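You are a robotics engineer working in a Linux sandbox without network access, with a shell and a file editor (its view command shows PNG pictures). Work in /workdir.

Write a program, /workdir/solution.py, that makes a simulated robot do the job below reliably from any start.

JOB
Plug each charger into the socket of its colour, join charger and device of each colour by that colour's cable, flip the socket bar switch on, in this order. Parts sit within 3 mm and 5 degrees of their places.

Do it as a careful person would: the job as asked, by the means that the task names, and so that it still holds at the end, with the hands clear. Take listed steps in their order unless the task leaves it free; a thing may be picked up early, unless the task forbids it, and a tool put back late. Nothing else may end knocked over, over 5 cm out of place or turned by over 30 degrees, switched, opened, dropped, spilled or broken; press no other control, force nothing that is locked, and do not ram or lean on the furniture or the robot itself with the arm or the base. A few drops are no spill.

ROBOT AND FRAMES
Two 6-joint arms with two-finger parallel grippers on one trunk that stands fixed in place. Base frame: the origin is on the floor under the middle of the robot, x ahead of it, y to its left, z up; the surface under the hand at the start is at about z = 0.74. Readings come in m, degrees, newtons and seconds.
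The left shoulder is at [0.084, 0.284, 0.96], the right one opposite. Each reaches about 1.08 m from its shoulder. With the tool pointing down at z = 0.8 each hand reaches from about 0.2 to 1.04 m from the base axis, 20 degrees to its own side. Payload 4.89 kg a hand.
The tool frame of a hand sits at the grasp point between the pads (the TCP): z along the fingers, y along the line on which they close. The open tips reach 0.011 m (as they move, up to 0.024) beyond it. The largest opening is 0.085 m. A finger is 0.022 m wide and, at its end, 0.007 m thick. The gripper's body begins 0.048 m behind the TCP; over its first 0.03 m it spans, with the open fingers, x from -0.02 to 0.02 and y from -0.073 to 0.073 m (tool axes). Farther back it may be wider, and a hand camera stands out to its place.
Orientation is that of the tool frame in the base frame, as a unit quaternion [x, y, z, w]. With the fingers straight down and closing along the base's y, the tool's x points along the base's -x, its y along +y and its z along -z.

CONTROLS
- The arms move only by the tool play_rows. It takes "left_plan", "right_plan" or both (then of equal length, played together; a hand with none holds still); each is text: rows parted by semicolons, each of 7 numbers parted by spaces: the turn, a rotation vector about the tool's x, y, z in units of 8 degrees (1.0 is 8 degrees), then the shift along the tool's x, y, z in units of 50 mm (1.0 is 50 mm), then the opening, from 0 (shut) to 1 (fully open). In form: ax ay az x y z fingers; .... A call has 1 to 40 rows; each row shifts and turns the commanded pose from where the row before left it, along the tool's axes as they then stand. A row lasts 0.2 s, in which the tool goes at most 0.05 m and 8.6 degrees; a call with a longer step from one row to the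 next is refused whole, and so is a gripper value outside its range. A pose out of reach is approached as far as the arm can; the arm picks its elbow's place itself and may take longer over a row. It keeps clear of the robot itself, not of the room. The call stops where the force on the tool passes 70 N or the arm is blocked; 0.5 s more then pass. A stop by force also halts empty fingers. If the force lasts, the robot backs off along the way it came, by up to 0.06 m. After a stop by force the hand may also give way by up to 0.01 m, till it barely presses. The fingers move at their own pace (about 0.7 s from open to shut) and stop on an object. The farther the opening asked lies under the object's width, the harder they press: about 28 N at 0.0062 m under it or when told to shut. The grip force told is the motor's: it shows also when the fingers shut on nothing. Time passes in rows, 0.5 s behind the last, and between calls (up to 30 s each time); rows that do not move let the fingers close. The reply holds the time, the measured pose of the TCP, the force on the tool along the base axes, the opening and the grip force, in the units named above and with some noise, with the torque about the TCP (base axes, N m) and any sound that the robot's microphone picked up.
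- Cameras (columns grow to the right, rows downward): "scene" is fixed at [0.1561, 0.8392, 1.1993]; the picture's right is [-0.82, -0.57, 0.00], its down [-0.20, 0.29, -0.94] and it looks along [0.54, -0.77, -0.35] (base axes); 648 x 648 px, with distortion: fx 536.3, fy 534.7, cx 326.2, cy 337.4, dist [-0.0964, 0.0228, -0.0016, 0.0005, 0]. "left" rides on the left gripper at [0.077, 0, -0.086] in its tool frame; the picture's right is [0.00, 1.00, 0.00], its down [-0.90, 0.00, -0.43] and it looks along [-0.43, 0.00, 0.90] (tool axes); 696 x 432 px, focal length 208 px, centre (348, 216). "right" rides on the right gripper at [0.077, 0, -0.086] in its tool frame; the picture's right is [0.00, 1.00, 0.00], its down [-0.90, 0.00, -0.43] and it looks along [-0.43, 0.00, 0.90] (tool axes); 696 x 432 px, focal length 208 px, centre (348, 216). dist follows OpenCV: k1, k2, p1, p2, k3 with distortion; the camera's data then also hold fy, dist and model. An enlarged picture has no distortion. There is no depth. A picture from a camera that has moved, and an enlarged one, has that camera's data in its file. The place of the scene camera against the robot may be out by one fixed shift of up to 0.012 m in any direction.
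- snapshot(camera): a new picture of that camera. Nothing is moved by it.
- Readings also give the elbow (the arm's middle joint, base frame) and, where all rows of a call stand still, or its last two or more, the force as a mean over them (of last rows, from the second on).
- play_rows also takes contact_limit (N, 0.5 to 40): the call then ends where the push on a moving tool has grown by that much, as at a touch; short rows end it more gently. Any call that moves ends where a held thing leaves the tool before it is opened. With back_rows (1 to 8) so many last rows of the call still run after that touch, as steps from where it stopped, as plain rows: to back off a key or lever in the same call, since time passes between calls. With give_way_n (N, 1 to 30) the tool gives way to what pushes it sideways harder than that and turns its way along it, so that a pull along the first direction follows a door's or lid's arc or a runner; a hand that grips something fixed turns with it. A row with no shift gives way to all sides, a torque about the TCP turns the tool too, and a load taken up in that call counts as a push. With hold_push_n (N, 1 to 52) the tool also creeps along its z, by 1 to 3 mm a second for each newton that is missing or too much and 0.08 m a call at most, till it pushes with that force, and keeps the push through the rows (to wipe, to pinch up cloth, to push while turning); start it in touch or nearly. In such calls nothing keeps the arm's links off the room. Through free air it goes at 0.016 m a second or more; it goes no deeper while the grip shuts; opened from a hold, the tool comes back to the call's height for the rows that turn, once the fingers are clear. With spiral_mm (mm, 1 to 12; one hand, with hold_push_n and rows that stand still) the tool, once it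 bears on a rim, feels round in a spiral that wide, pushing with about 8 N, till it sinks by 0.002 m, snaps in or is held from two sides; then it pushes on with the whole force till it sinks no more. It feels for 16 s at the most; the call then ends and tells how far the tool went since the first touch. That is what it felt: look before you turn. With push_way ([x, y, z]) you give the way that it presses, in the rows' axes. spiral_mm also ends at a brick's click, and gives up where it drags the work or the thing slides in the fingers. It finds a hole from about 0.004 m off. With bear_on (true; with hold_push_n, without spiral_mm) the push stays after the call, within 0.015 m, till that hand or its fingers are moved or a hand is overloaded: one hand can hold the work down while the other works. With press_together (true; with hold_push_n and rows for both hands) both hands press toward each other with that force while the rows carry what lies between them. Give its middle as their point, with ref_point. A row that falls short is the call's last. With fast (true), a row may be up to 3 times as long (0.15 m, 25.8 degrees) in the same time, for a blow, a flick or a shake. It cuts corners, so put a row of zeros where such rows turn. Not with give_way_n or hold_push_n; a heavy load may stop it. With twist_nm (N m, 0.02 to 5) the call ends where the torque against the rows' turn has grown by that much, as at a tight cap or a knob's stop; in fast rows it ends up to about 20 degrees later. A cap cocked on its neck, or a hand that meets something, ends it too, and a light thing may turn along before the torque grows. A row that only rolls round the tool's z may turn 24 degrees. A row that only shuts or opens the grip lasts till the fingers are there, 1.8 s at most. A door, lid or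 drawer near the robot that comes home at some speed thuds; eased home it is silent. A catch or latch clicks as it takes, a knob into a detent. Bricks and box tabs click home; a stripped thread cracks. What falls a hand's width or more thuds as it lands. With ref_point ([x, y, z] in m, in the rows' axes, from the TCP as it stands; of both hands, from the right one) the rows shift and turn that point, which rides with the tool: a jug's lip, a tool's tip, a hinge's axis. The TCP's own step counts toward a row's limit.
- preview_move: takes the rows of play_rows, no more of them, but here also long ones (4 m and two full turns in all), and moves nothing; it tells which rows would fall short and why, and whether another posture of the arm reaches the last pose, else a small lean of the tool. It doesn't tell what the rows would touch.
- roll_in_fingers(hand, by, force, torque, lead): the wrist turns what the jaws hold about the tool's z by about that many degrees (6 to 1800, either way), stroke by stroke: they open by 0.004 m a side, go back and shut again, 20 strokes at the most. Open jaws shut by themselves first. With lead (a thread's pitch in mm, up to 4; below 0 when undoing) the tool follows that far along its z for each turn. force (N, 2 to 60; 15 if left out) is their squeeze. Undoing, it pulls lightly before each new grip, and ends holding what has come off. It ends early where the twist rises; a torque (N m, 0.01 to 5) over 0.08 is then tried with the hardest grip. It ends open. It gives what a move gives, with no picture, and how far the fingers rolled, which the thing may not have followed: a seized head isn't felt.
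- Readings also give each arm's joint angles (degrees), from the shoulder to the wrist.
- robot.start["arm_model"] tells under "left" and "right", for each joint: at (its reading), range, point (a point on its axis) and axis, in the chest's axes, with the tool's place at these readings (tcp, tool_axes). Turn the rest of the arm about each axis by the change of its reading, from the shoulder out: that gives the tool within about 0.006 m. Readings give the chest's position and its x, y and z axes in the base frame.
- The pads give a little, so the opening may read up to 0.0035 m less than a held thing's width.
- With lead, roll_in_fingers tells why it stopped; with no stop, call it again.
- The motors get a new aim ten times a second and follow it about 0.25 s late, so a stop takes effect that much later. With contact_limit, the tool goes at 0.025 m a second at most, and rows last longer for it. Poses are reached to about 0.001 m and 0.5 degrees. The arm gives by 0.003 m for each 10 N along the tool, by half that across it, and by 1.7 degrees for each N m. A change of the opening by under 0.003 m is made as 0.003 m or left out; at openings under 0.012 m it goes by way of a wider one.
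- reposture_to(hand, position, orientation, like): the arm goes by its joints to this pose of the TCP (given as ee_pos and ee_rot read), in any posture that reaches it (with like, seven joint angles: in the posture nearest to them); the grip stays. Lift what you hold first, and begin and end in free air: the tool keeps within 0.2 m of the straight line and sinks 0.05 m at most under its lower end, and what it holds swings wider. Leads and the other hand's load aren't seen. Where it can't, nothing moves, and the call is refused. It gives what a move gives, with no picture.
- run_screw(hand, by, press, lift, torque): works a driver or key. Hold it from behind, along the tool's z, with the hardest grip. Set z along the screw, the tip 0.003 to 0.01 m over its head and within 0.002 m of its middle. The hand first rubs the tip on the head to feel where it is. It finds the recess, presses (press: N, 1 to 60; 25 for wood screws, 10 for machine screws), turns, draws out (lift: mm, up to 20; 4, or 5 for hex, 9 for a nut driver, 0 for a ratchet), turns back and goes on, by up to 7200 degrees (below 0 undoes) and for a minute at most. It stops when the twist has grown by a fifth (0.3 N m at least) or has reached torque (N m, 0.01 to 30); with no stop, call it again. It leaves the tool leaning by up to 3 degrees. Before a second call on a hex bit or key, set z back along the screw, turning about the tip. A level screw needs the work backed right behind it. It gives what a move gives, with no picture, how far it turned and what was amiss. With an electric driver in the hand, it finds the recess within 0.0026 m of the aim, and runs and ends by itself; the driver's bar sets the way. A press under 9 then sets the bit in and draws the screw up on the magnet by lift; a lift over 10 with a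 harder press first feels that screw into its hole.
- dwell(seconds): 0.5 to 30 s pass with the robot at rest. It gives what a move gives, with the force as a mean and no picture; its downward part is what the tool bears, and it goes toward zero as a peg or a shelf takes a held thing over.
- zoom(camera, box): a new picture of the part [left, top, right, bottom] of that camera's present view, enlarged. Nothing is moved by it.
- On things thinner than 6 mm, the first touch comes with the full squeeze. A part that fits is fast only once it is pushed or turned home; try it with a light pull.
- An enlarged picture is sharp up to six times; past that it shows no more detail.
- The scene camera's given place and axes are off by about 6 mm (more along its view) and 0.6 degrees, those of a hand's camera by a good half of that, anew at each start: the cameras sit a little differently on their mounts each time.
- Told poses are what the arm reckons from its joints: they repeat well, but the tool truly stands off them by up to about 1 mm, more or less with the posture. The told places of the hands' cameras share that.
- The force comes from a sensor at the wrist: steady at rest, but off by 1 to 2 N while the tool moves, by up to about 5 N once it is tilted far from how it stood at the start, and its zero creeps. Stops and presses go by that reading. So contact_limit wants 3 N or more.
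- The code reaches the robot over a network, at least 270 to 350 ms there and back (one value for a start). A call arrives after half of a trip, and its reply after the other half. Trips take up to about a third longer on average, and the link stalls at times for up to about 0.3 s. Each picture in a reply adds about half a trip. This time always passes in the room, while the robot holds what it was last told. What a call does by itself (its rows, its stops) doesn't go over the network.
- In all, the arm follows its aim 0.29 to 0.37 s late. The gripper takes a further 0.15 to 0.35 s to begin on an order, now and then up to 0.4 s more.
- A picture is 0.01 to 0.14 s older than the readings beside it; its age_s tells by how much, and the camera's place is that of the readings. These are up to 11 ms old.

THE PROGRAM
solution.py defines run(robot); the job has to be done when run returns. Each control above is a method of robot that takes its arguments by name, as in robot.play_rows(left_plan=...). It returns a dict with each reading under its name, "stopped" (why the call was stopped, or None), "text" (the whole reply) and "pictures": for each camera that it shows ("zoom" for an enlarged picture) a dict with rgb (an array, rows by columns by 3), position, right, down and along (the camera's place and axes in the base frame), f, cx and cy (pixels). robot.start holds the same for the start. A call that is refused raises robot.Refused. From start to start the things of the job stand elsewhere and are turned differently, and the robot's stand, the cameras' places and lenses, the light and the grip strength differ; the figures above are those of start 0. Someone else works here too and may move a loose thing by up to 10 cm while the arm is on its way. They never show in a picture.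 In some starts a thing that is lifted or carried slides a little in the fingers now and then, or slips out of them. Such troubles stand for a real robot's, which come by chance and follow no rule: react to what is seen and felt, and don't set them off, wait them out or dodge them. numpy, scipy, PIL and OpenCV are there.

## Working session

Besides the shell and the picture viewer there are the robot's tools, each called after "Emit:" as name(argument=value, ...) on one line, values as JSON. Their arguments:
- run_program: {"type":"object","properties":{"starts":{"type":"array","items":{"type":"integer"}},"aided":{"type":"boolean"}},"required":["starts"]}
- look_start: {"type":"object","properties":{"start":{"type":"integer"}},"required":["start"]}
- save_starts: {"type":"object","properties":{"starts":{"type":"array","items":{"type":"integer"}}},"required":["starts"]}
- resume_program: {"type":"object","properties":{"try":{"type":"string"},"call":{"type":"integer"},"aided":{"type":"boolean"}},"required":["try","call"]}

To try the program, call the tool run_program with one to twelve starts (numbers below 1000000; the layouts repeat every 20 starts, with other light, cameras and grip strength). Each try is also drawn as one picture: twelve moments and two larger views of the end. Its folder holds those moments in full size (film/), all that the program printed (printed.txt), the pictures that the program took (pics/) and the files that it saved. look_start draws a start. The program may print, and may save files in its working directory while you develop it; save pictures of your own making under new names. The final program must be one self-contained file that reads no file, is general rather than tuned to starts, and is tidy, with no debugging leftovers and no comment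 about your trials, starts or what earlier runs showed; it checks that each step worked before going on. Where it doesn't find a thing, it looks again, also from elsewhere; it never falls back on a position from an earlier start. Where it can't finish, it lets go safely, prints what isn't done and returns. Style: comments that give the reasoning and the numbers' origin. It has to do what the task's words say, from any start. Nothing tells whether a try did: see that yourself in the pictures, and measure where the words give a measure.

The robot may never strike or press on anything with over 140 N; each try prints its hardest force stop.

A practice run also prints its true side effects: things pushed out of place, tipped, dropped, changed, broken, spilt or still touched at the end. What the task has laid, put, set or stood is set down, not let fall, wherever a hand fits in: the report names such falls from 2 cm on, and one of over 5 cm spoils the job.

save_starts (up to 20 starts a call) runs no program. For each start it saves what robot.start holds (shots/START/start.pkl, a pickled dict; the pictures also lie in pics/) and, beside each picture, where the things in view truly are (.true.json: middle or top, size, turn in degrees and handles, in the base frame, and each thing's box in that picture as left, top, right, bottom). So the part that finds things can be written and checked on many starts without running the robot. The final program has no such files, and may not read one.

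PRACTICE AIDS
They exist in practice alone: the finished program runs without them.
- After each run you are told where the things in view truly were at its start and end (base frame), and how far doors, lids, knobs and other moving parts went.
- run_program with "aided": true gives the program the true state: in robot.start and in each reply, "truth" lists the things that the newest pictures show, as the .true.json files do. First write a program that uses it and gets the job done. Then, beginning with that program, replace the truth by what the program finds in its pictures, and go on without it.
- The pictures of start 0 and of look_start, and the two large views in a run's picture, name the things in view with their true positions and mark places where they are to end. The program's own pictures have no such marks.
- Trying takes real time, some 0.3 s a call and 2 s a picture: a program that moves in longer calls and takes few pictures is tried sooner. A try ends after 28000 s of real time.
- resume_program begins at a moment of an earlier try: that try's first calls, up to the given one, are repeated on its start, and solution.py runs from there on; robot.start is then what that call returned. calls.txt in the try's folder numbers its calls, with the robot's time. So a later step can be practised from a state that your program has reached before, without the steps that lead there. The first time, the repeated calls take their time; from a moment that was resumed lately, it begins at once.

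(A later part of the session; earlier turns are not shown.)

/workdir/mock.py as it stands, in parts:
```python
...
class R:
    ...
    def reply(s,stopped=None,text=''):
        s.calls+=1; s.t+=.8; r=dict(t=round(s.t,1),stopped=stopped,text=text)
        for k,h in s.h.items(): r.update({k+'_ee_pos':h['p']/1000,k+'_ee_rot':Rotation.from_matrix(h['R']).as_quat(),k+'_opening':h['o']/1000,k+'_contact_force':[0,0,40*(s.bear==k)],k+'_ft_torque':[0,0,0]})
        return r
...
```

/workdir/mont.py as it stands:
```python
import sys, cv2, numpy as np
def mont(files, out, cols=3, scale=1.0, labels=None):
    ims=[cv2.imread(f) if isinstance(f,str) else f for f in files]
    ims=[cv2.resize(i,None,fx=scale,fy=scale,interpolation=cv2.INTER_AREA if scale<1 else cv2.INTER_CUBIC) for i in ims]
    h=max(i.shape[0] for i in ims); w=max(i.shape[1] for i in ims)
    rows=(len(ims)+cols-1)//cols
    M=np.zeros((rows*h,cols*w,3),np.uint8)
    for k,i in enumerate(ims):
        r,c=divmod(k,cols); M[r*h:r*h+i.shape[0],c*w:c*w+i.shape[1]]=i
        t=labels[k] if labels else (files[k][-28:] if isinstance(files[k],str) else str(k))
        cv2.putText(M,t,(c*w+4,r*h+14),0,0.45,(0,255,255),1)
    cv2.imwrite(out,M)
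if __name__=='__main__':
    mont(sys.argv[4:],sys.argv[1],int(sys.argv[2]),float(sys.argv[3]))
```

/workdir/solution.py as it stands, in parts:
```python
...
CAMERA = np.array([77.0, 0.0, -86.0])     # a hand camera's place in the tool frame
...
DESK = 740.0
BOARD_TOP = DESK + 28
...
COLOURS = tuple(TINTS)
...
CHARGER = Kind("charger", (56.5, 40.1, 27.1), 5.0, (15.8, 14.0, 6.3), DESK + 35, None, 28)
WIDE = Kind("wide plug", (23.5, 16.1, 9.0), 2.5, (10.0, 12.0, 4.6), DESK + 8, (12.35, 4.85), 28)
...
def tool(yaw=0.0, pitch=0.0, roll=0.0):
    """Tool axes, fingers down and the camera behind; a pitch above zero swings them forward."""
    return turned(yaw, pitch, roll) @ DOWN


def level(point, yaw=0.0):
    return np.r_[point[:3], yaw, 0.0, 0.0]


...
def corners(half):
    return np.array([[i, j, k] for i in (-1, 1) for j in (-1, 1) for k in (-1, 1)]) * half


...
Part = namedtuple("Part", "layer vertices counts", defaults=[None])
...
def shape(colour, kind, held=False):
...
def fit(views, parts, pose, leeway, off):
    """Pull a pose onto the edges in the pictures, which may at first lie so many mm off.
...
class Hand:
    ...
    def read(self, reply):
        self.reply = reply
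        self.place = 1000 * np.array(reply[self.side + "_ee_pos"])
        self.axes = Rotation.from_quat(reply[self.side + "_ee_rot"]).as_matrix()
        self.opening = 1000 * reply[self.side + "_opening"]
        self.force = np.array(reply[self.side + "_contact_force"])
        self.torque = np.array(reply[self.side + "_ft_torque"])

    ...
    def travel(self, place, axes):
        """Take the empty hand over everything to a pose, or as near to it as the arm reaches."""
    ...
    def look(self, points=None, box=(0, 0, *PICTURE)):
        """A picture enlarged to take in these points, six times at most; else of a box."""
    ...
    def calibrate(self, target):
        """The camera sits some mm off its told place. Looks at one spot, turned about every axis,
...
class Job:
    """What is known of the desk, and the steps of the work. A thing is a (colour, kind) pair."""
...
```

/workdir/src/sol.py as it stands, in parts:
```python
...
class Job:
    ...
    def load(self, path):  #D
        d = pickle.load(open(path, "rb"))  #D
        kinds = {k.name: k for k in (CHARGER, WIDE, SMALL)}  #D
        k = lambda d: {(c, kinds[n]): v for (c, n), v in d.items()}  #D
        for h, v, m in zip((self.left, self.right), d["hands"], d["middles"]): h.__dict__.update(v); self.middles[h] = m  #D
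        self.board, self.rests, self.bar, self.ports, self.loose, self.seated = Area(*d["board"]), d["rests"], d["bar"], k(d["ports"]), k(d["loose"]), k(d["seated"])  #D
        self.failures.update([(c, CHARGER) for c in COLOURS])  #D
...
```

View /workdir/tmp/sw_a.png

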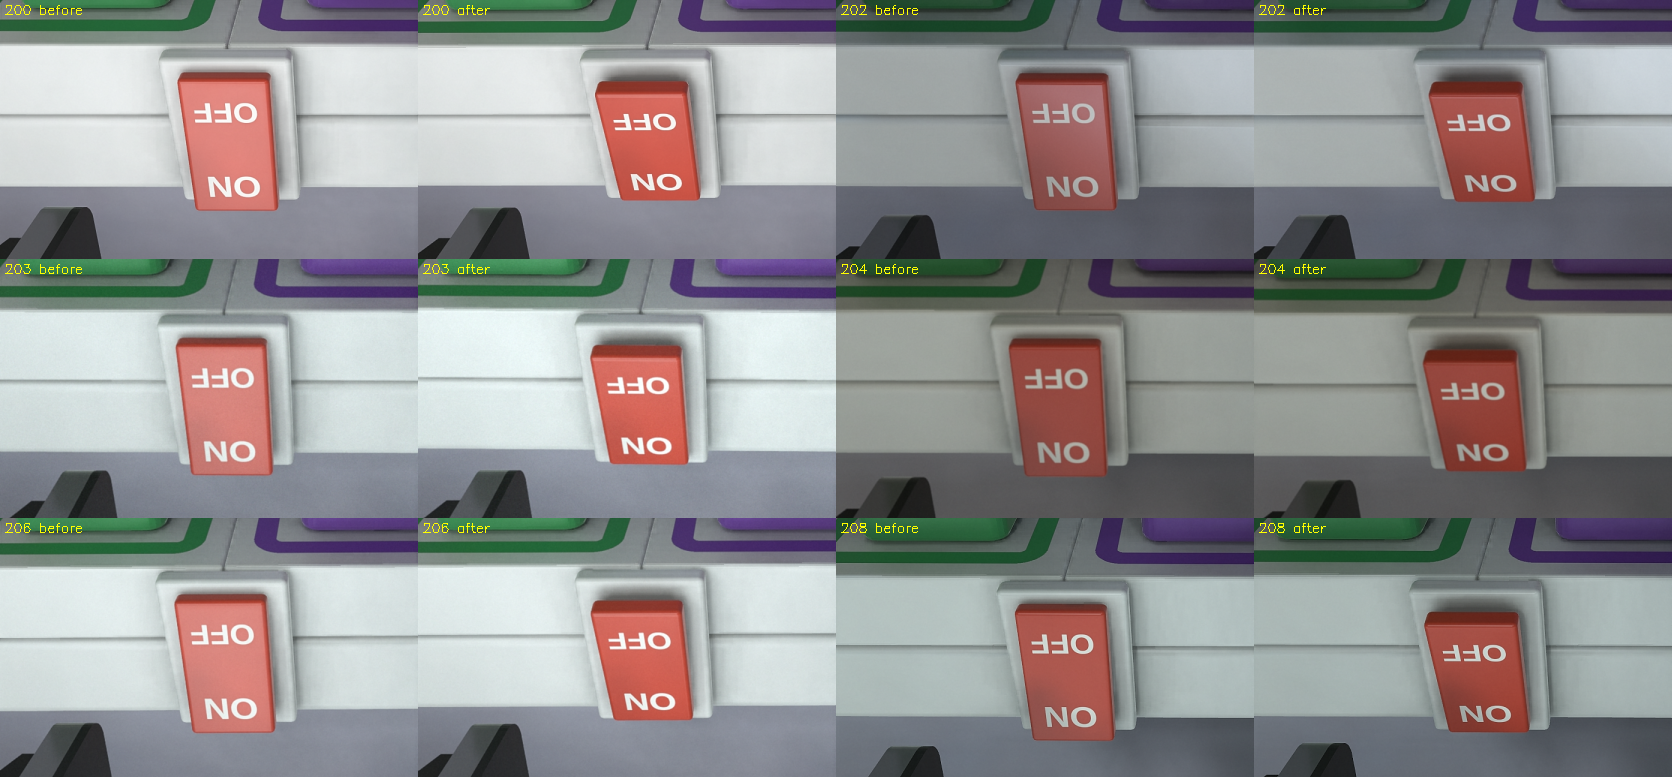

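View /workdir/tmp/sw_b.png

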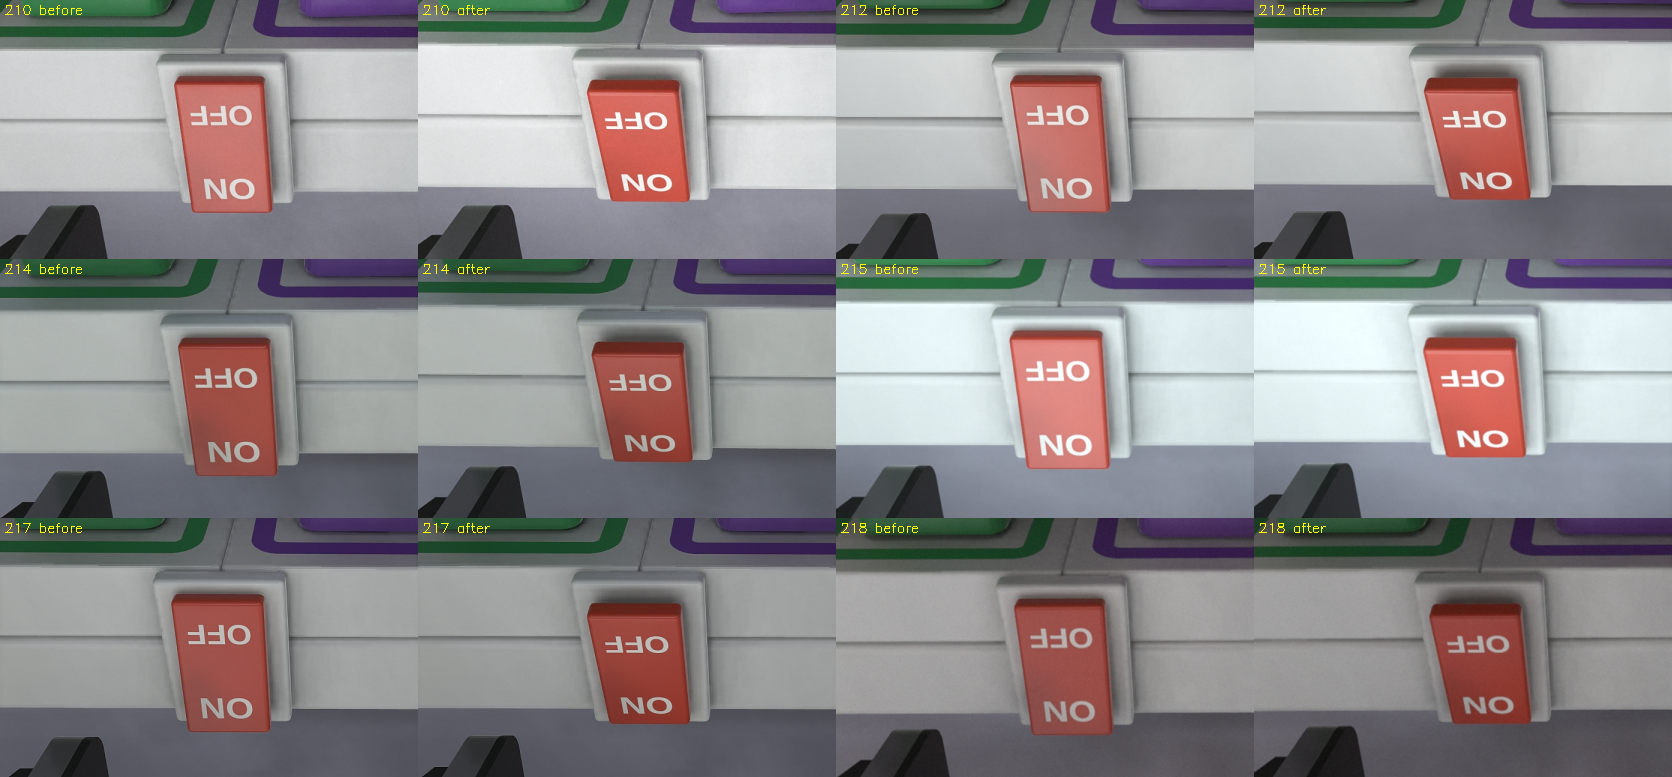

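View /workdir/runs/033_start204/film.png

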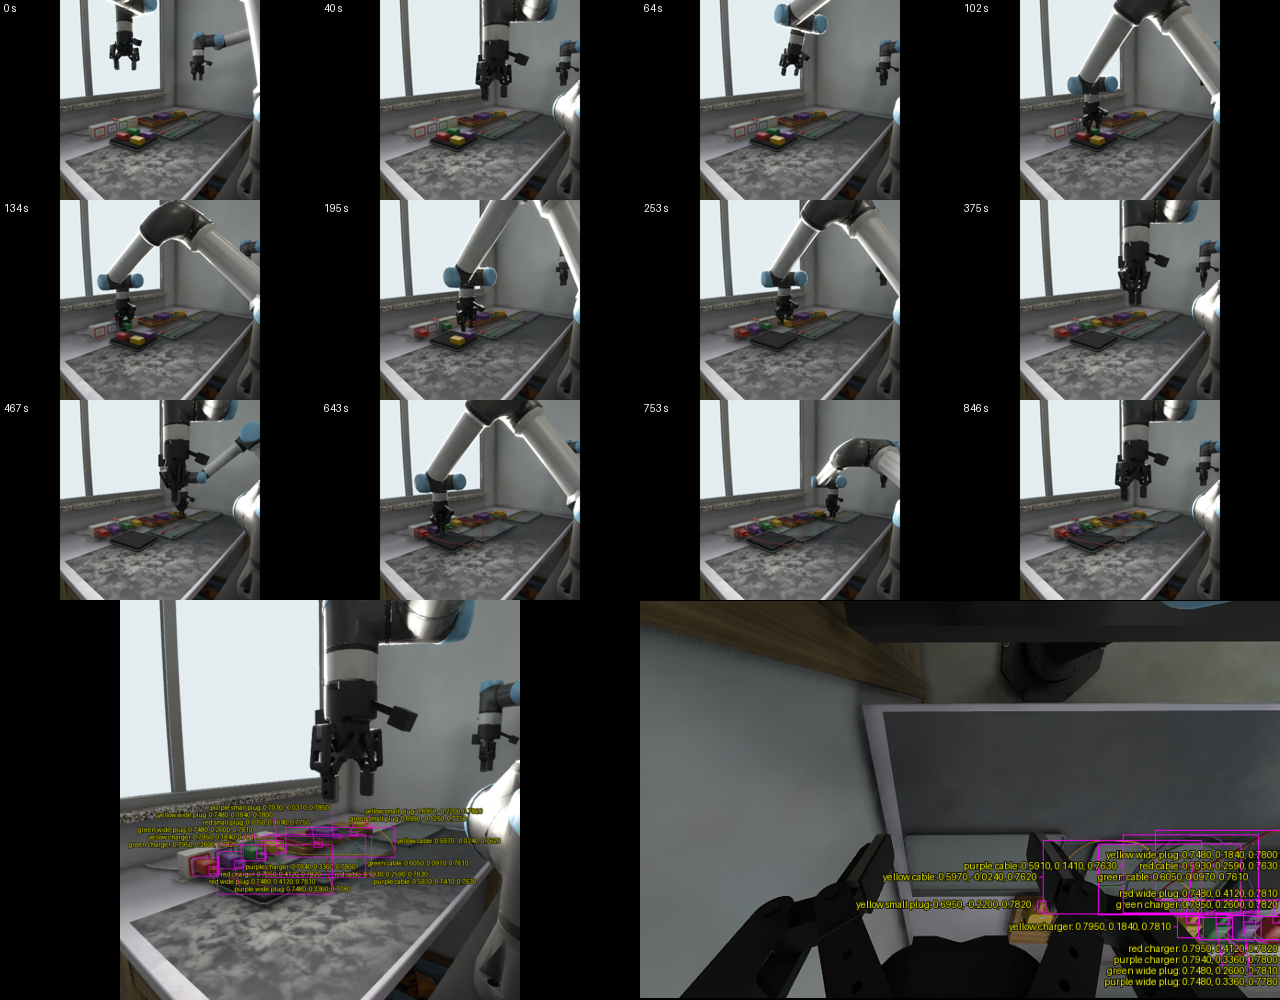

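View /workdir/runs/033_start212/film.png

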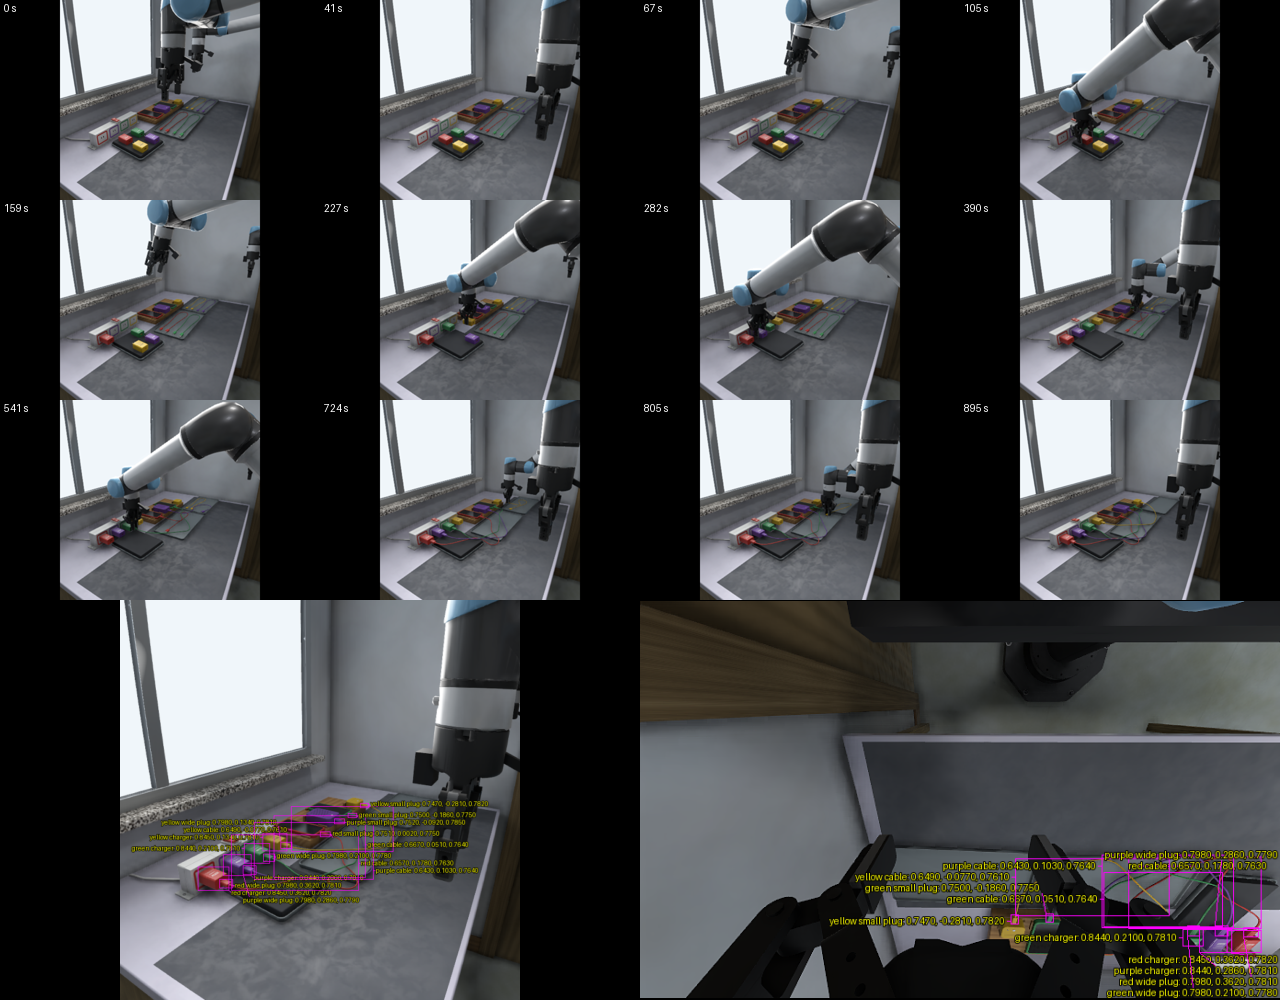

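```bash
cd /workdir && ls runs/033_start204/pics | wc -l && ls runs/033_start204/pics | grep png | tail -30 | tr '\n' ' '; echo; ls runs/033_start204/film; ls; ls src tmp | head -150
```

```text
214
320_zoom.png 322_zoom.png 329_zoom.png 332_zoom.png 342_zoom.png 344_zoom.png 346_zoom.png 348_zoom.png 357_zoom.png 361_zoom.png 366_zoom.png 376_zoom.png 378_zoom.png 381_zoom.png 383_zoom.png 389_zoom.png 395_zoom.png 408_zoom.png 410_zoom.png 412_zoom.png 414_zoom.png 421_zoom.png 424_zoom.png 429_zoom.png 441_zoom.png 444_zoom.png 446_zoom.png 448_zoom.png 453_zoom.png 455_zoom.png 
00_0s.png
01_40s.png
02_64s.png
03_102s.png
04_134s.png
05_195s.png
06_253s.png
07_375s.png
08_467s.png
09_643s.png
10_753s.png
11_846s.png
build.py
cal0.py
cal1.py
cal2.py
cal3.py
cal4.py
col.py
kin.py
lm.py
m1.py
m2.py
m3.py
m4.py
m5.py
mock.py
mont.py
orth.py
pf.py
pf2.py
pics
pl.py
runs
shots
solution.py
src
start0
t1.py
t10.py
t11.py
t12.py
t13.py
t14.py
t15.py
t16.py
t17.py
t18.py
t19.py
t2.py
t20.py
t21.py
t22.py
t23.py
t3.py
t4.py
t5.py
t6.py
t7.py
t8.py
t9.py
tab.py
tmp
tr.sh
v
vis0.py
src:
__pycache__
base0.py
base1.py
core.py
ex1.py
ex10.py
ex11.py
ex2.py
ex3.py
ex4.py
ex5.py
ex6.py
ex7.py
ex8.py
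ex9.py
exlib.py
exlib2.py
final_033.py
sol.py
sol_015.py
sol_016.py
sol_022.py
sol_023.py
sol_024.py
sol_032.py
vis0.py

tmp:
cal.pkl
ed1.py
ed2.py
ed3.py
ed30.py
ed31.py
ed32.py
ed33.py
ed34.py
ed35.py
ed36.py
ed37.py
ed38.py
ed39.py
ed4.py
ed40.py
ed41.py
ed42.py
ed43.py
ed44.py
ed45.py
ed46.py
ed47.py
ed48.py
ed49.py
edlib.py
final_before.py
k2.py
lab.pkl
lab.py
lab2.py
lab3.py
lab4.py
lay.py
log.pkl
mess.py
probe.py
sp.py
st1.py
st2.py
st3.py
st4.py
state_100.1.pkl
state_100.7.pkl
state_1019.2.pkl
state_1027.5.pkl
state_1073.0.pkl
state_1081.9.pkl
state_111.0.pkl
state_112.8.pkl
state_1127.0.pkl
state_1135.5.pkl
state_115.0.pkl
state_116.8.pkl
state_1184.6.pkl
state_1189.3.pkl
state_123.9.pkl
state_124.4.pkl
state_124.8.pkl
state_1242.9.pkl
state_1246.0.pkl
state_1296.1.pkl
state_1303.4.pkl
state_131.2.pkl
state_131.4.pkl
state_131.8.pkl
state_132.2.pkl
state_132.4.pkl
state_132.8.pkl
state_133.2.pkl
state_1354.3.pkl
state_1357.0.pkl
state_136.4.pkl
state_138.4.pkl
state_1410.6.pkl
state_1417.5.pkl
state_142.4.pkl
state_144.4.pkl
state_145.2.pkl
state_1463.8.pkl
state_1476.5.pkl
state_1517.6.pkl
state_1530.9.pkl
state_154.7.pkl
state_155.5.pkl
state_155.9.pkl
state_156.1.pkl
state_1571.6.pkl
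state_1584.7.pkl
state_160.4.pkl
state_162.4.pkl
state_1629.4.pkl
state_1638.5.pkl
state_165.9.pkl
state_166.1.pkl
state_166.7.pkl
state_167.1.pkl
state_167.7.pkl
state_167.9.pkl
state_168.4.pkl
state_1690.8.pkl
state_1692.1.pkl
state_170.4.pkl
state_172.2.pkl
state_1745.3.pkl
state_185.0.pkl
state_185.4.pkl
state_185.5.pkl
state_185.8.pkl
state_199.0.pkl
state_199.6.pkl
state_199.8.pkl
state_200.2.pkl
state_201.0.pkl
state_210.8.pkl
state_212.8.pkl
state_219.2.pkl
state_220.3.pkl
state_221.8.pkl
state_223.6.pkl
state_236.4.pkl
```

```bash
cd /workdir && cat runs/033_start204/pics/444_zoom.json; echo; cat build.py; cat tmp/probe.py | head -60; cat tr.sh; grep -n "DEBUG\|#dbg\|dbg" src/sol.py | head -60
```

```text
{"position": [0.5721, 0.2968, 1.0424], "right": [-0.0002, 1.0, -0.0036], "down": [0.7626, 0.0025, 0.6469], "along": [0.647, -0.0026, -0.7625], "f": 358.1, "cx": 348.0, "cy": 371.8, "age_s": 0.027}
"""build.py debug [RESUME] [STOP_AFTER] | final"""
import re,sys
s=open('/workdir/src/sol.py').read()
if sys.argv[1]=='debug':
    if len(sys.argv)>2: s=s.replace('RESUME, STOP_AFTER = None, 99','RESUME, STOP_AFTER = %r, %s'%(None if sys.argv[2]=='-' else sys.argv[2],sys.argv[3] if len(sys.argv)>3 else 99))
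else:
    s=''.join(l for l in s.splitlines(True) if not l.rstrip().endswith('#D'))
    s=re.sub(r',\s*tag=("[^"]*"|None)','',s); s=re.sub(r'\(tag="[^"]*"\)','()',s)
    assert 'tag' not in s and 'pickle' not in s
open(sys.argv[-1] if sys.argv[-1].endswith('.py') and len(sys.argv)>2 else '/workdir/solution.py','w').write(s)
compile(s,'solution.py','exec')
import sys; sys.path.insert(0,'/workdir/src')
import numpy as np, cv2, pickle
import sol
from sol import *
def run(robot):
    L,R=Hand(robot,'left'),Hand(robot,'right'); R.asked=21.6
    print(R.place,R.opening,R.force)
    target=np.array([758.,-232,750])
    ax=tool(-90,35)
    sight=np.array([-0.55,0,0.835])
    L.travel(np.array([600,150,950.]),tool(-60,10))
    p=target-ax@(260*sight+CAMERA); print(p)
    L.travel(p,ax)
    def pic(n):
        v=L.look(target+corners([40,5,15])); cv2.imwrite(n+'.png',v.picture['rgb'][...,::-1])
    pic('a')
    R.press(-Z,10,1.0); print(R.place,R.force,R.torque); pic('b')
    R.go((R.place+Z*1.5,R.axes)); R.fingers(16); 
    R.touch(R.place,R.place-8*Z,R.axes); print(R.place,R.opening,R.force,R.torque); pic('c')
    R.press(-Z,10,1.0); print(R.place,R.force,R.torque); pic('d')
for d in runs/$1_*; do echo "== ${d##*start}: $(grep -h 'trouble' $d/printed.txt | sed 's/ *trouble: //' | uniq -c | tr -s ' ' | tr '\n' ';' | cut -c1-500)"; done
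467:        if DEBUG_FIND: print("   socket", colour, places[score.argmax()], "%.2f" % score.max(), "next %.2f" % score[np.linalg.norm(places - places[score.argmax()], axis=1) > 30].max())  #D
480:DEBUG_FIND = False  #D
522:            if DEBUG_FIND: print("   thing", colour, pose, long, short, round(support, 2), [round(prongs_ahead(w)) for w in ways])  #D
```

```bash
cd /workdir && python3 - <<'E'
import glob,json,numpy as np
d='runs/033_start210'
fs=sorted(glob.glob(d+'/pics/*_zoom.json'),key=lambda s:int(s.split('/')[-1].split('_')[0]))
for f in fs:
    j=json.load(open(f))
    print(f.split('/')[-1][:3], j.get('camera',''), np.round(np.array(j['position'])*1000).astype(int), round(j['f']), end=' | ')
    if fs.index(f)%3==2: print()
E
```

```text
002  [ 450  249 1151] 208 | 004  [ 451 -250 1151] 208 | 008  [ 664 -159 1003] 580 | 
010  [ 664  -90 1003] 580 | 013  [ 724 -270  988] 401 | 016  [ 560 -160  958] 565 | 
018  [725 -50 988] 401 | 021  [ 613 -199 1002] 638 | 023  [ 620 -160 1142] 972 | 
026  [ 598 -160 1143] 358 | 030  [ 709  155 1002] 582 | 033  [ 710  226 1003] 584 | 
035  [761  50 988] 408 | 038  [606 156 958] 562 | 040  [769 265 989] 402 | 
043  [ 660  116 1003] 638 | 045  [ 664  157 1143] 966 | 048  [ 642  156 1143] 358 | 
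051  [784 100 925] 1248 | 053  [784 160 925] 1248 | 055  [784 178 925] 1248 | 
058  [784 238 925] 1248 | 060  [785 253 925] 1248 | 062  [785 314 925] 1248 | 
065  [785 331 925] 1248 | 067  [785 391 925] 1248 | 070  [ 643  156 1144] 358 | 
073  [738 250 962] 558 | 075  [740 311 961] 795 | 083  [ 644  154 1141] 358 | 
085  [ 573  258 1143] 358 | 088  [736 171 962] 555 | 090  [738 232 959] 795 | 
102  [683 424 938] 394 | 105  [728 464 937] 572 | 111  [730 209 921] 562 | 
120  [ 642  156 1142] 358 | 123  [734 225 962] 526 | 125  [740 285 960] 746 | 
131  [731 360 921] 565 | 135  [786 361 880] 564 | 147  [ 641  156 1141] 358 | 
150  [683 422 938] 390 | 152  [728 463 938] 569 | 158  [729 208 897] 565 | 
162  [789 209 882] 558 | 173  [ 640  158 1141] 358 | 176  [642 251 965] 561 | 
178  [645 313 963] 787 | 183  [731 133 897] 561 | 188  [786 133 878] 561 | 
199  [ 641  158 1140] 358 | 201  [641 173 964] 557 | 203  [643 233 961] 788 | 
209  [730 285 898] 562 | 213  [788 285 881] 564 | 223  [669 -21 906] 1248 | 
225  [671  37 908] 1248 | 228  [785  13 925] 985 | 230  [724  18 918] 1248 | 
236  [669   7 896] 1248 | 243  [694   7 882] 1096 | 258  [ 671 -117  908] 1248 | 
260  [671 -57 908] 1248 | 262  [ 699 -356  925] 1006 | 264  [ 639 -353  918] 1248 | 
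270  [668 -88 897] 1248 | 277  [694 -87 891] 1152 | 289  [ 672 -214  906] 1248 | 
291  [ 671 -154  907] 1248 | 293  [701  14 925] 1006 | 295  [639  17 917] 1248 | 
302  [ 670 -182  898] 1248 | 308  [ 699 -180  884] 1131 | 321  [727 179 912] 1248 | 
324  [728 239 912] 1248 | 326  [662  13 925] 965 | 328  [602  16 920] 1248 | 
334  [723 210 896] 1248 | 337  [751 211 889] 1167 | 347  [727 331 910] 1248 | 
349  [728 391 911] 1248 | 351  [745  14 924] 977 | 353  [683  18 918] 1248 | 
360  [724 360 897] 1248 | 363  [751 362 889] 1183 | 368  [749 363 887] 1177 | 
377  [728 254 911] 1248 | 379  [727 315 911] 1248 | 383  [ 388 -218 1143] 358 | 
385  [ 661 -355  925] 1010 | 387  [ 601 -341  924] 1248 | 402  [ 547 -350  920] 713 | 
404  [ 483 -313  923] 1021 | 410  [724 284 899] 1248 | 413  [750 285 886] 1183 | 
418  [750 286 885] 1187 | 425  [752 288 883] 1197 | 432  [747 291 886] 1231 | 
443  [ 671 -308  908] 1248 | 445  [ 671 -248  908] 1248 | 448  [ 784 -354  924] 1006 | 
450  [ 723 -353  917] 1248 | 456  [ 669 -277  898] 1248 | 462  [ 695 -277  890] 1167 | 
475  [727 103 912] 1248 | 477  [727 163 912] 1248 | 480  [ 473 -217 1142] 358 | 
482  [ 746 -354  927] 1006 | 484  [ 691 -340  926] 1248 | 496  [ 637 -267  922] 696 | 
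498  [ 579 -234  924] 977 | 504  [723 133 894] 1248 | 507  [741 134 880] 1227 | 
518  [ 596 -133 1042] 358 | 521  [ 671  244 1042] 358 | 523  [830 217 954] 1096 | 
525  [830 277 955] 1105 | 530  [830 217 954] 1110 | 532  [830 277 954] 1105 | 
```

```bash
cd /workdir && cp solution.py src/final_033.py && python3 - <<'E'
s=open('src/final_033.py').read()
s=s[:s.index('def run(robot):')]
s+='''
def run(robot):
    job = Job(robot); L = job.left
    truth = {}
    def note(reply):
        for t in reply.get("truth", []):
            truth[t["name"]] = t
    note(robot.start)
    L.travel(np.array([540, 250, DESK + 340]), tool(0, 10))
    note(robot.snapshot(camera="left"))
    L.look()
    for k, t in truth.items():
        if "charger" in k or "wide" in k: print({a: b for a, b in t.items() if a != "box"})
    mid = np.mean([truth[c + " charger"].get("middle", truth[c + " charger"].get("top")) for c in COLOURS], 0) * 1000
    L.calibrate(np.r_[mid[0] - 100, mid[1] - 60, BOARD_TOP - 3])
    for c in COLOURS:
        p = np.array(truth[c + " charger"]["middle"]) * 1000
        w = np.array(truth[c + " wide plug"]["middle"]) * 1000
        views = []
        target = (p + w) / 2 - 5 * X
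        for yaw, pitch in (90, 25), (-90, 25), (0, 0):
            axes = tool(yaw, pitch); sight = np.array([-0.3, 0, 0.954])
            L.travel(target - axes @ (215 * sight + CAMERA), axes)
            views.append(L.look(target + corners([50, 25, 18])))
            cv2.imwrite("side_%s_%d.png" % (c, yaw), views[-1].picture["rgb"][..., ::-1])
        pose, sup = fit(views, [Part(c, shape(c, CHARGER)[0].vertices, lambda q: (q[:, 0] < 24) & ((q[:, 0] > -26) | (abs(q[:, 1]) > 10)))], level(p - 7.9 * X), [3, 3, 3, 3, 4, 3], 2)
        print(c, "charger", np.round(pose, 1), round(sup, 2))
        pose, sup = fit(views, [Part(c, shape(c, WIDE)[0].vertices, lambda q: (abs(q[:, 0]) < 9))], level(w - 5 * X), [3, 3, 3, 3, 4, 3], 2)
        print(c, "wide", np.round(pose, 1), round(sup, 2))
'''
open('solution.py','w').write(s)
E
ls shots | head -3; python3 -c "
import json,glob
f=glob.glob('/workdir/shots/*/pics/*left.true.json')+glob.glob('/workdir/shots/*/*left.true.json')
print(open(f[0]).read()[:900])"
```

```text
0
1
10
{"time_s": 0.0, "things": [{"name": "red charger", "centre": [0.664, 0.311, 0.775], "size": [0.027, 0.04, 0.072], "yaw": -179.0, "tilt": 90, "foot_top_z": [0.762, 0.789], "box": [372, 212, 392, 242]}, {"name": "green charger", "centre": [0.666, 0.231, 0.775], "size": [0.027, 0.04, 0.072], "yaw": -179.0, "tilt": 90, "foot_top_z": [0.762, 0.789], "box": [338, 212, 356, 243]}, {"name": "yellow charger", "centre": [0.569, 0.31, 0.775], "size": [0.027, 0.04, 0.072], "yaw": -179.0, "tilt": 90, "foot_top_z": [0.762, 0.789], "box": [373, 170, 395, 205]}, {"name": "purple charger", "centre": [0.571, 0.23, 0.775], "size": [0.027, 0.04, 0.072], "yaw": -179.0, "tilt": 90, "foot_top_z": [0.762, 0.789], "box": [336, 171, 356, 206]}, {"name": "red cable", "centre": [0.634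, -0.07, 0.746], "corners": [[0.654, 0.074, 0.748], [0.614, 0.074, 0.748], [0.616, -0.196, 0.746], [0.652, -0.196, 0.746]], "top_z": 
```

```bash
cd /workdir && sed -i 's/truth\[c + " charger"\].get("middle", truth\[c + " charger"\].get("top"))/truth[c + " charger"]["centre"]/; s/\["middle"\]/["centre"]/g' solution.py && tail -32 solution.py | head -20 && cp solution.py tmp/probe_sag.py && tail -2 runs/033_start204/calls.txt && tail -2 runs/033_start212/calls.txt
```

```text
    return f"{thing[0]} {thing[1].name}"



def run(robot):
    job = Job(robot); L = job.left
    truth = {}
    def note(reply):
        for t in reply.get("truth", []):
            truth[t["name"]] = t
    note(robot.start)
    L.travel(np.array([540, 250, DESK + 340]), tool(0, 10))
    note(robot.snapshot(camera="left"))
    L.look()
    for k, t in truth.items():
        if "charger" in k or "wide" in k: print({a: b for a, b in t.items() if a != "box"})
    mid = np.mean([truth[c + " charger"]["centre"] for c in COLOURS], 0) * 1000
    L.calibrate(np.r_[mid[0] - 100, mid[1] - 60, BOARD_TOP - 3])
    for c in COLOURS:
        p = np.array(truth[c + " charger"]["centre"]) * 1000
405 841.8 s zoom
406 846.0 s play_rows
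422 890.8 s zoom
423 895.1 s play_rows
```

Emit:
resume_program(try="033_start204", call=406, aided=true)

```text
start 204: the program ran to its end; ended at 933 s after 41 calls; force stops 0; side effects: none; picture: runs/034_start204/film.png
truly, at the start (base frame, m): red charger middle [0.693, 0.362, 0.775], turned -172.0 degrees; green charger middle [0.704, 0.283, 0.775], turned -172.0 degrees; yellow charger middle [0.599, 0.35, 0.775], turned -172.0 degrees; purple charger middle [0.61, 0.27, 0.775], turned -172.0 degrees; red cable middle [0.634, -0.02, 0.746]; red wide plug middle [0.614, 0.144, 0.748], turned 91.0 degrees; red small plug middle [0.654, 0.143, 0.748], turned 88.0 degrees; green cable middle [0.55, -0.02, 0.746]; green wide plug middle [0.53, 0.144, 0.748], turned 91.0 degrees; green small plug middle [0.57, 0.143, 0.748], turned 87.0 degrees; yellow cable middle [0.634, -0.39, 0.746]; yellow wide plug middle [0.614, -0.226, 0.748], turned 91.0 degrees; yellow small plug middle [0.654, -0.227, 0.748], turned 89.0 degrees; purple cable middle [0.55, -0.39, 0.746]; purple wide plug middle [0.53, -0.226, 0.748], turned 91.0 degrees; purple small plug middle [0.57, -0.227, 0.748], turned 89.0 degrees
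truly, at the end (base frame, m): red charger middle [0.795, 0.412, 0.782], turned 22.0 degrees; green charger middle [0.795, 0.26, 0.782], turned -61.0 degrees; yellow charger middle [0.795, 0.184, 0.781], turned -20.0 degrees; purple charger middle [0.794, 0.336, 0.78], turned 0.0 degrees; red cable middle [0.593, 0.259, 0.763]; red wide plug middle [0.748, 0.412, 0.781], turned -18.0 degrees; red small plug middle [0.705, 0.064, 0.775], turned 19.0 degrees; green cable middle [0.605, 0.097, 0.761]; green wide plug middle [0.748, 0.26, 0.781], turned -45.0 degrees; green small plug middle [0.699, -0.125, 0.775], turned 61.0 degrees; yellow cable middle [0.597, -0.024, 0.762]; yellow wide plug middle [0.748, 0.184, 0.78], turned 13.0 degrees; yellow small plug middle [0.695, -0.22, 0.782], turned 4.0 degrees; purple cable middle [0.591, 0.141, 0.763]; purple wide plug middle [0.748, 0.336, 0.778], turned 0.0 degrees; purple small plug middle [0.703, -0.031, 0.785], turned 9.0 degrees
{'name': 'red charger', 'centre': [0.795, 0.412, 0.782], 'size': [0.027, 0.04, 0.072], 'yaw': 22.0, 'tilt': 90, 'foot_top_z': [0.768, 0.795]}
{'name': 'green charger', 'centre': [0.795, 0.26, 0.782], 'size': [0.027, 0.04, 0.072], 'yaw': -61.0, 'tilt': 90, 'foot_top_z': [0.768, 0.795]}
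{'name': 'yellow charger', 'centre': [0.795, 0.184, 0.781], 'size': [0.027, 0.04, 0.072], 'yaw': -20.0, 'tilt': 91, 'foot_top_z': [0.767, 0.796]}
{'name': 'purple charger', 'centre': [0.794, 0.336, 0.78], 'size': [0.027, 0.04, 0.072], 'yaw': 0.0, 'tilt': 93, 'foot_top_z': [0.765, 0.796]}
{'name': 'red wide plug', 'centre': [0.748, 0.412, 0.781], 'size': [0.009, 0.016, 0.041], 'yaw': -18.0, 'tilt': 90, 'foot_top_z': [0.777, 0.786]}
{'name': 'green wide plug', 'centre': [0.748, 0.26, 0.781], 'size': [0.009, 0.016, 0.041], 'yaw': -45.0, 'tilt': 90, 'foot_top_z': [0.777, 0.786]}
{'name': 'yellow wide plug', 'centre': [0.748, 0.184, 0.78], 'size': [0.009, 0.016, 0.041], 'yaw': 13.0, 'tilt': 92, 'foot_top_z': [0.775, 0.785]}
{'name': 'purple wide plug', 'centre': [0.748, 0.336, 0.778], 'size': [0.009, 0.016, 0.041], 'yaw': 0.0, 'tilt': 93, 'foot_top_z': [0.772, 0.783]}
red charger [7.871e+02 4.118e+02 7.816e+02 7.000e-01 1.300e+00 1.500e+00] 0.7
red wide [ 7.430e+02  4.115e+02  7.810e+02 -3.000e-01  8.000e-01  1.400e+00] 0.77
yellow charger [ 7.870e+02  1.839e+02  7.815e+02  2.000e-01  1.500e+00 -2.000e-01] 0.83
yellow wide [7.430e+02 1.833e+02 7.797e+02 3.000e-01 1.800e+00 4.700e+00] 0.75
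green charger [7.873e+02 2.598e+02 7.820e+02 6.000e-01 1.000e+00 1.900e+00] 0.78
green wide [7.430e+02 2.599e+02 7.817e+02 0.000e+00 4.000e-01 5.900e+00] 0.75
purple charger [7.867e+02 3.359e+02 7.800e+02 3.000e-01 4.000e+00 9.000e-01] 0.69
purple wide [ 7.430e+02  3.356e+02  7.775e+02 -2.000e-01  3.300e+00  1.300e+00] 0.73
```

```bash
cd /workdir && ls runs/034_start204 runs/034_start204/* | head -40; cat > cl.py <<'E'
import glob,json,sys,numpy as np
d='runs/'+sys.argv[1]
fs=sorted(glob.glob(d+'/pics/*_zoom.json'),key=lambda s:int(s.split('/')[-1].split('_')[0]))
calls=[l.split() for l in open(d+'/calls.txt')]
z=[c for c in calls if c[-1]=='zoom']
print(len(fs),len(z))
for k,(f,c) in enumerate(zip(fs,z)):
    j=json.load(open(f))
    print('c%s %ss p%s'%(c[0],c[1],f.split('/')[-1][:3]), np.round(np.array(j['position'])*1000).astype(int), round(j['f']), end=' | ')
    if k%3==2: print()
E
python3 cl.py 033_start204
```

```text
runs/034_start204/calls.txt
runs/034_start204/film.png
runs/034_start204/printed.txt
runs/034_start204/side_green_-90.png
runs/034_start204/side_green_0.png
runs/034_start204/side_green_90.png
runs/034_start204/side_purple_-90.png
runs/034_start204/side_purple_0.png
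runs/034_start204/side_purple_90.png
runs/034_start204/side_red_-90.png
runs/034_start204/side_red_0.png
runs/034_start204/side_red_90.png
runs/034_start204/side_yellow_-90.png
runs/034_start204/side_yellow_0.png
runs/034_start204/side_yellow_90.png
runs/034_start204/solution.py

runs/034_start204:
calls.txt
film
film.png
pics
printed.txt
side_green_-90.png
side_green_0.png
side_green_90.png
side_purple_-90.png
side_purple_0.png
side_purple_90.png
side_red_-90.png
side_red_0.png
side_red_90.png
side_yellow_-90.png
side_yellow_0.png
side_yellow_90.png
solution.py

runs/034_start204/film:
00_0s.png
01_40s.png
104 104
c2 2.2s p002 [ 451  250 1151] 208 | c4 4.4s p004 [ 450 -249 1151] 208 | c7 9.9s p008 [ 578 -126 1003] 584 | 
c9 11.9s p010 [ 578  -56 1003] 582 | c11 14.8s p013 [ 639 -235  989] 401 | c13 17.8s p015 [ 474 -127  958] 565 | 
c15 20.9s p018 [639 -16 989] 401 | c17 23.7s p020 [ 528 -166 1003] 638 | c19 26.2s p023 [ 534 -126 1143] 966 | 
c21 32.5s p026 [ 512 -126 1143] 358 | c24 43.3s p030 [ 612  206 1002] 580 | c26 45.3s p033 [ 612  274 1002] 579 | 
c28 48.2s p035 [672  95 988] 400 | c30 51.2s p038 [508 204 957] 561 | c32 54.3s p040 [672 314 988] 400 | 
c34 57.1s p043 [ 562  164 1002] 638 | c36 59.5s p045 [ 567  204 1142] 965 | c38 64.3s p048 [ 545  204 1142] 358 | 
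c40 70.2s p051 [685 154 925] 1248 | c42 72.2s p053 [686 214 925] 1248 | c44 74.6s p055 [685 229 925] 1248 | 
c46 76.6s p058 [685 289 925] 1248 | c48 78.9s p060 [685 306 925] 1248 | c50 81.0s p062 [685 366 925] 1248 | 
c52 83.3s p065 [685 381 925] 1248 | c54 85.3s p067 [685 442 925] 1248 | c56 89.2s p070 [ 544  205 1142] 358 | 
c58 94.6s p073 [625 242 962] 505 | c60 96.9s p075 [618 302 958] 719 | c65 106.0s p081 [631 260 898] 557 | 
c69 112.1s p086 [689 260 881] 555 | c79 138.6s p099 [ 541  206 1140] 358 | c81 143.5s p102 [613 321 963] 510 | 
c83 145.8s p104 [607 380 963] 728 | c88 155.2s p110 [631 412 899] 558 | c92 161.3s p115 [688 411 881] 558 | 
c102 185.4s p127 [ 542  205 1141] 358 | c104 190.8s p129 [530 229 964] 508 | c106 193.1s p131 [524 287 964] 724 | 
c111 203.4s p137 [631 335 898] 559 | c115 209.5s p142 [686 336 879] 559 | c125 235.8s p153 [ 543  205 1140] 358 | 
c127 240.4s p156 [520 318 948] 510 | c129 242.8s p158 [511 367 964] 724 | c134 253.5s p164 [631 183 899] 558 | 
c138 259.6s p168 [690 184 882] 558 | c148 282.7s p179 [587  43 910] 1248 | c150 284.8s p181 [590 102 908] 1248 | 
c152 289.3s p184 [686  65 925] 985 | c154 292.0s p186 [626  66 925] 1248 | c160 304.6s p192 [585  71 897] 1248 | 
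c166 320.0s p199 [616  70 886] 1096 | c172 331.8s p206 [623  71 887] 1065 | c185 379.1s p221 [582 -52 910] 1248 | 
c187 381.2s p223 [585   7 909] 1248 | c189 386.3s p225 [ 600 -304  926] 988 | c191 389.0s p227 [ 540 -304  922] 1248 | 
c197 401.4s p234 [580 -24 898] 1248 | c203 416.7s p241 [606 -24 893] 1114 | c214 444.9s p253 [ 578 -149  907] 1248 | 
c216 446.9s p255 [581 -88 907] 1248 | c218 452.1s p257 [600  66 925] 985 | c220 454.7s p259 [539  69 917] 1248 | 
c226 467.6s p266 [ 576 -119  898] 1248 | c232 483.4s p272 [ 601 -118  880] 1124 | c244 514.2s p285 [627 228 912] 1248 | 
c246 516.2s p287 [627 289 911] 1248 | c248 521.0s p290 [562  66 926] 977 | c250 523.4s p292 [501  68 923] 1248 | 
c256 537.1s p298 [624 259 897] 1248 | c259 540.9s p301 [652 260 889] 1167 | c264 549.1s p307 [654 260 889] 1183 | 
c273 566.8s p316 [627 382 910] 1248 | c275 568.8s p318 [628 442 911] 1248 | c277 573.3s p320 [646  65 925] 977 | 
c279 575.7s p322 [586  66 924] 1248 | c285 589.2s p329 [623 411 896] 1248 | c288 592.9s p332 [652 414 888] 1158 | 
c297 610.1s p342 [628 306 910] 1248 | c299 612.1s p344 [628 366 911] 1248 | c301 617.1s p346 [ 562 -304  924] 965 | 
c303 619.4s p348 [ 503 -291  924] 1248 | c312 639.8s p357 [623 335 899] 1248 | c315 643.7s p361 [652 335 886] 1167 | 
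c320 651.9s p366 [654 335 887] 1187 | c330 672.4s p376 [ 572 -244  910] 1248 | c332 674.5s p378 [ 574 -184  909] 1248 | 
c334 679.2s p381 [ 683 -303  925] 985 | c336 681.8s p383 [ 624 -303  919] 1248 | c342 694.2s p389 [ 571 -214  898] 1248 | 
c348 710.0s p395 [ 597 -213  890] 1124 | c360 742.2s p408 [627 153 912] 1248 | c362 744.2s p410 [628 214 912] 1248 | 
c364 748.8s p412 [ 644 -304  927] 977 | c366 751.1s p414 [ 597 -284  927] 1248 | c372 765.7s p421 [622 184 896] 1248 | 
c375 769.4s p424 [654 184 889] 1177 | c380 777.8s p429 [652 185 888] 1183 | c391 817.5s p441 [ 504  -76 1042] 358 | 
c394 824.1s p444 [ 572  297 1042] 358 | c396 826.8s p446 [730 267 954] 1123 | c398 829.8s p448 [730 326 954] 1123 | 
c403 839.8s p453 [730 268 954] 1124 | c405 841.8s p455 [730 328 954] 1123 | 
```

```bash
cd /workdir && python3 mont.py tmp/side.png 3 0.8 runs/034_start204/side_purple_90.png runs/034_start204/side_purple_-90.png runs/034_start204/side_green_90.png runs/033_start204/pics/131_zoom.png runs/033_start204/pics/137_zoom.png runs/033_start204/pics/142_zoom.png; sed -n 112,126p runs/033_start204/calls.txt; cat > solution.py <<'E'
import numpy as np
from scipy.spatial.transform import Rotation
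def run(robot):
    s = robot.start
    print(s.get("text", "")[:600])
    r = robot.snapshot(camera="left")
    for t in r.get("truth", []):
        if "charger" in t["name"]: print({a: b for a, b in t.items() if a != "box"})
    r = robot.dwell(seconds=0.5)
    print(r["left_ee_pos"], (Rotation.from_quat(r["left_ee_rot"]) * Rotation.from_matrix(np.diag([-1., 1, -1]))).as_euler("ZYX", degrees=True), r["left_contact_force"], r["left_ft_torque"])
E
cp solution.py tmp/probe_truth.py
```

```text
112 205.6 s play_rows
113 207.6 s play_rows
114 209.2 s play_rows
115 209.5 s zoom
116 211.3 s play_rows
117 213.3 s play_rows
118 215.3 s play_rows
119 225.1 s play_rows
120 228.2 s play_rows
121 229.8 s play_rows
122 231.3 s play_rows
123 232.9 s play_rows
124 235.5 s play_rows
125 235.8 s zoom
126 240.0 s play_rows
```

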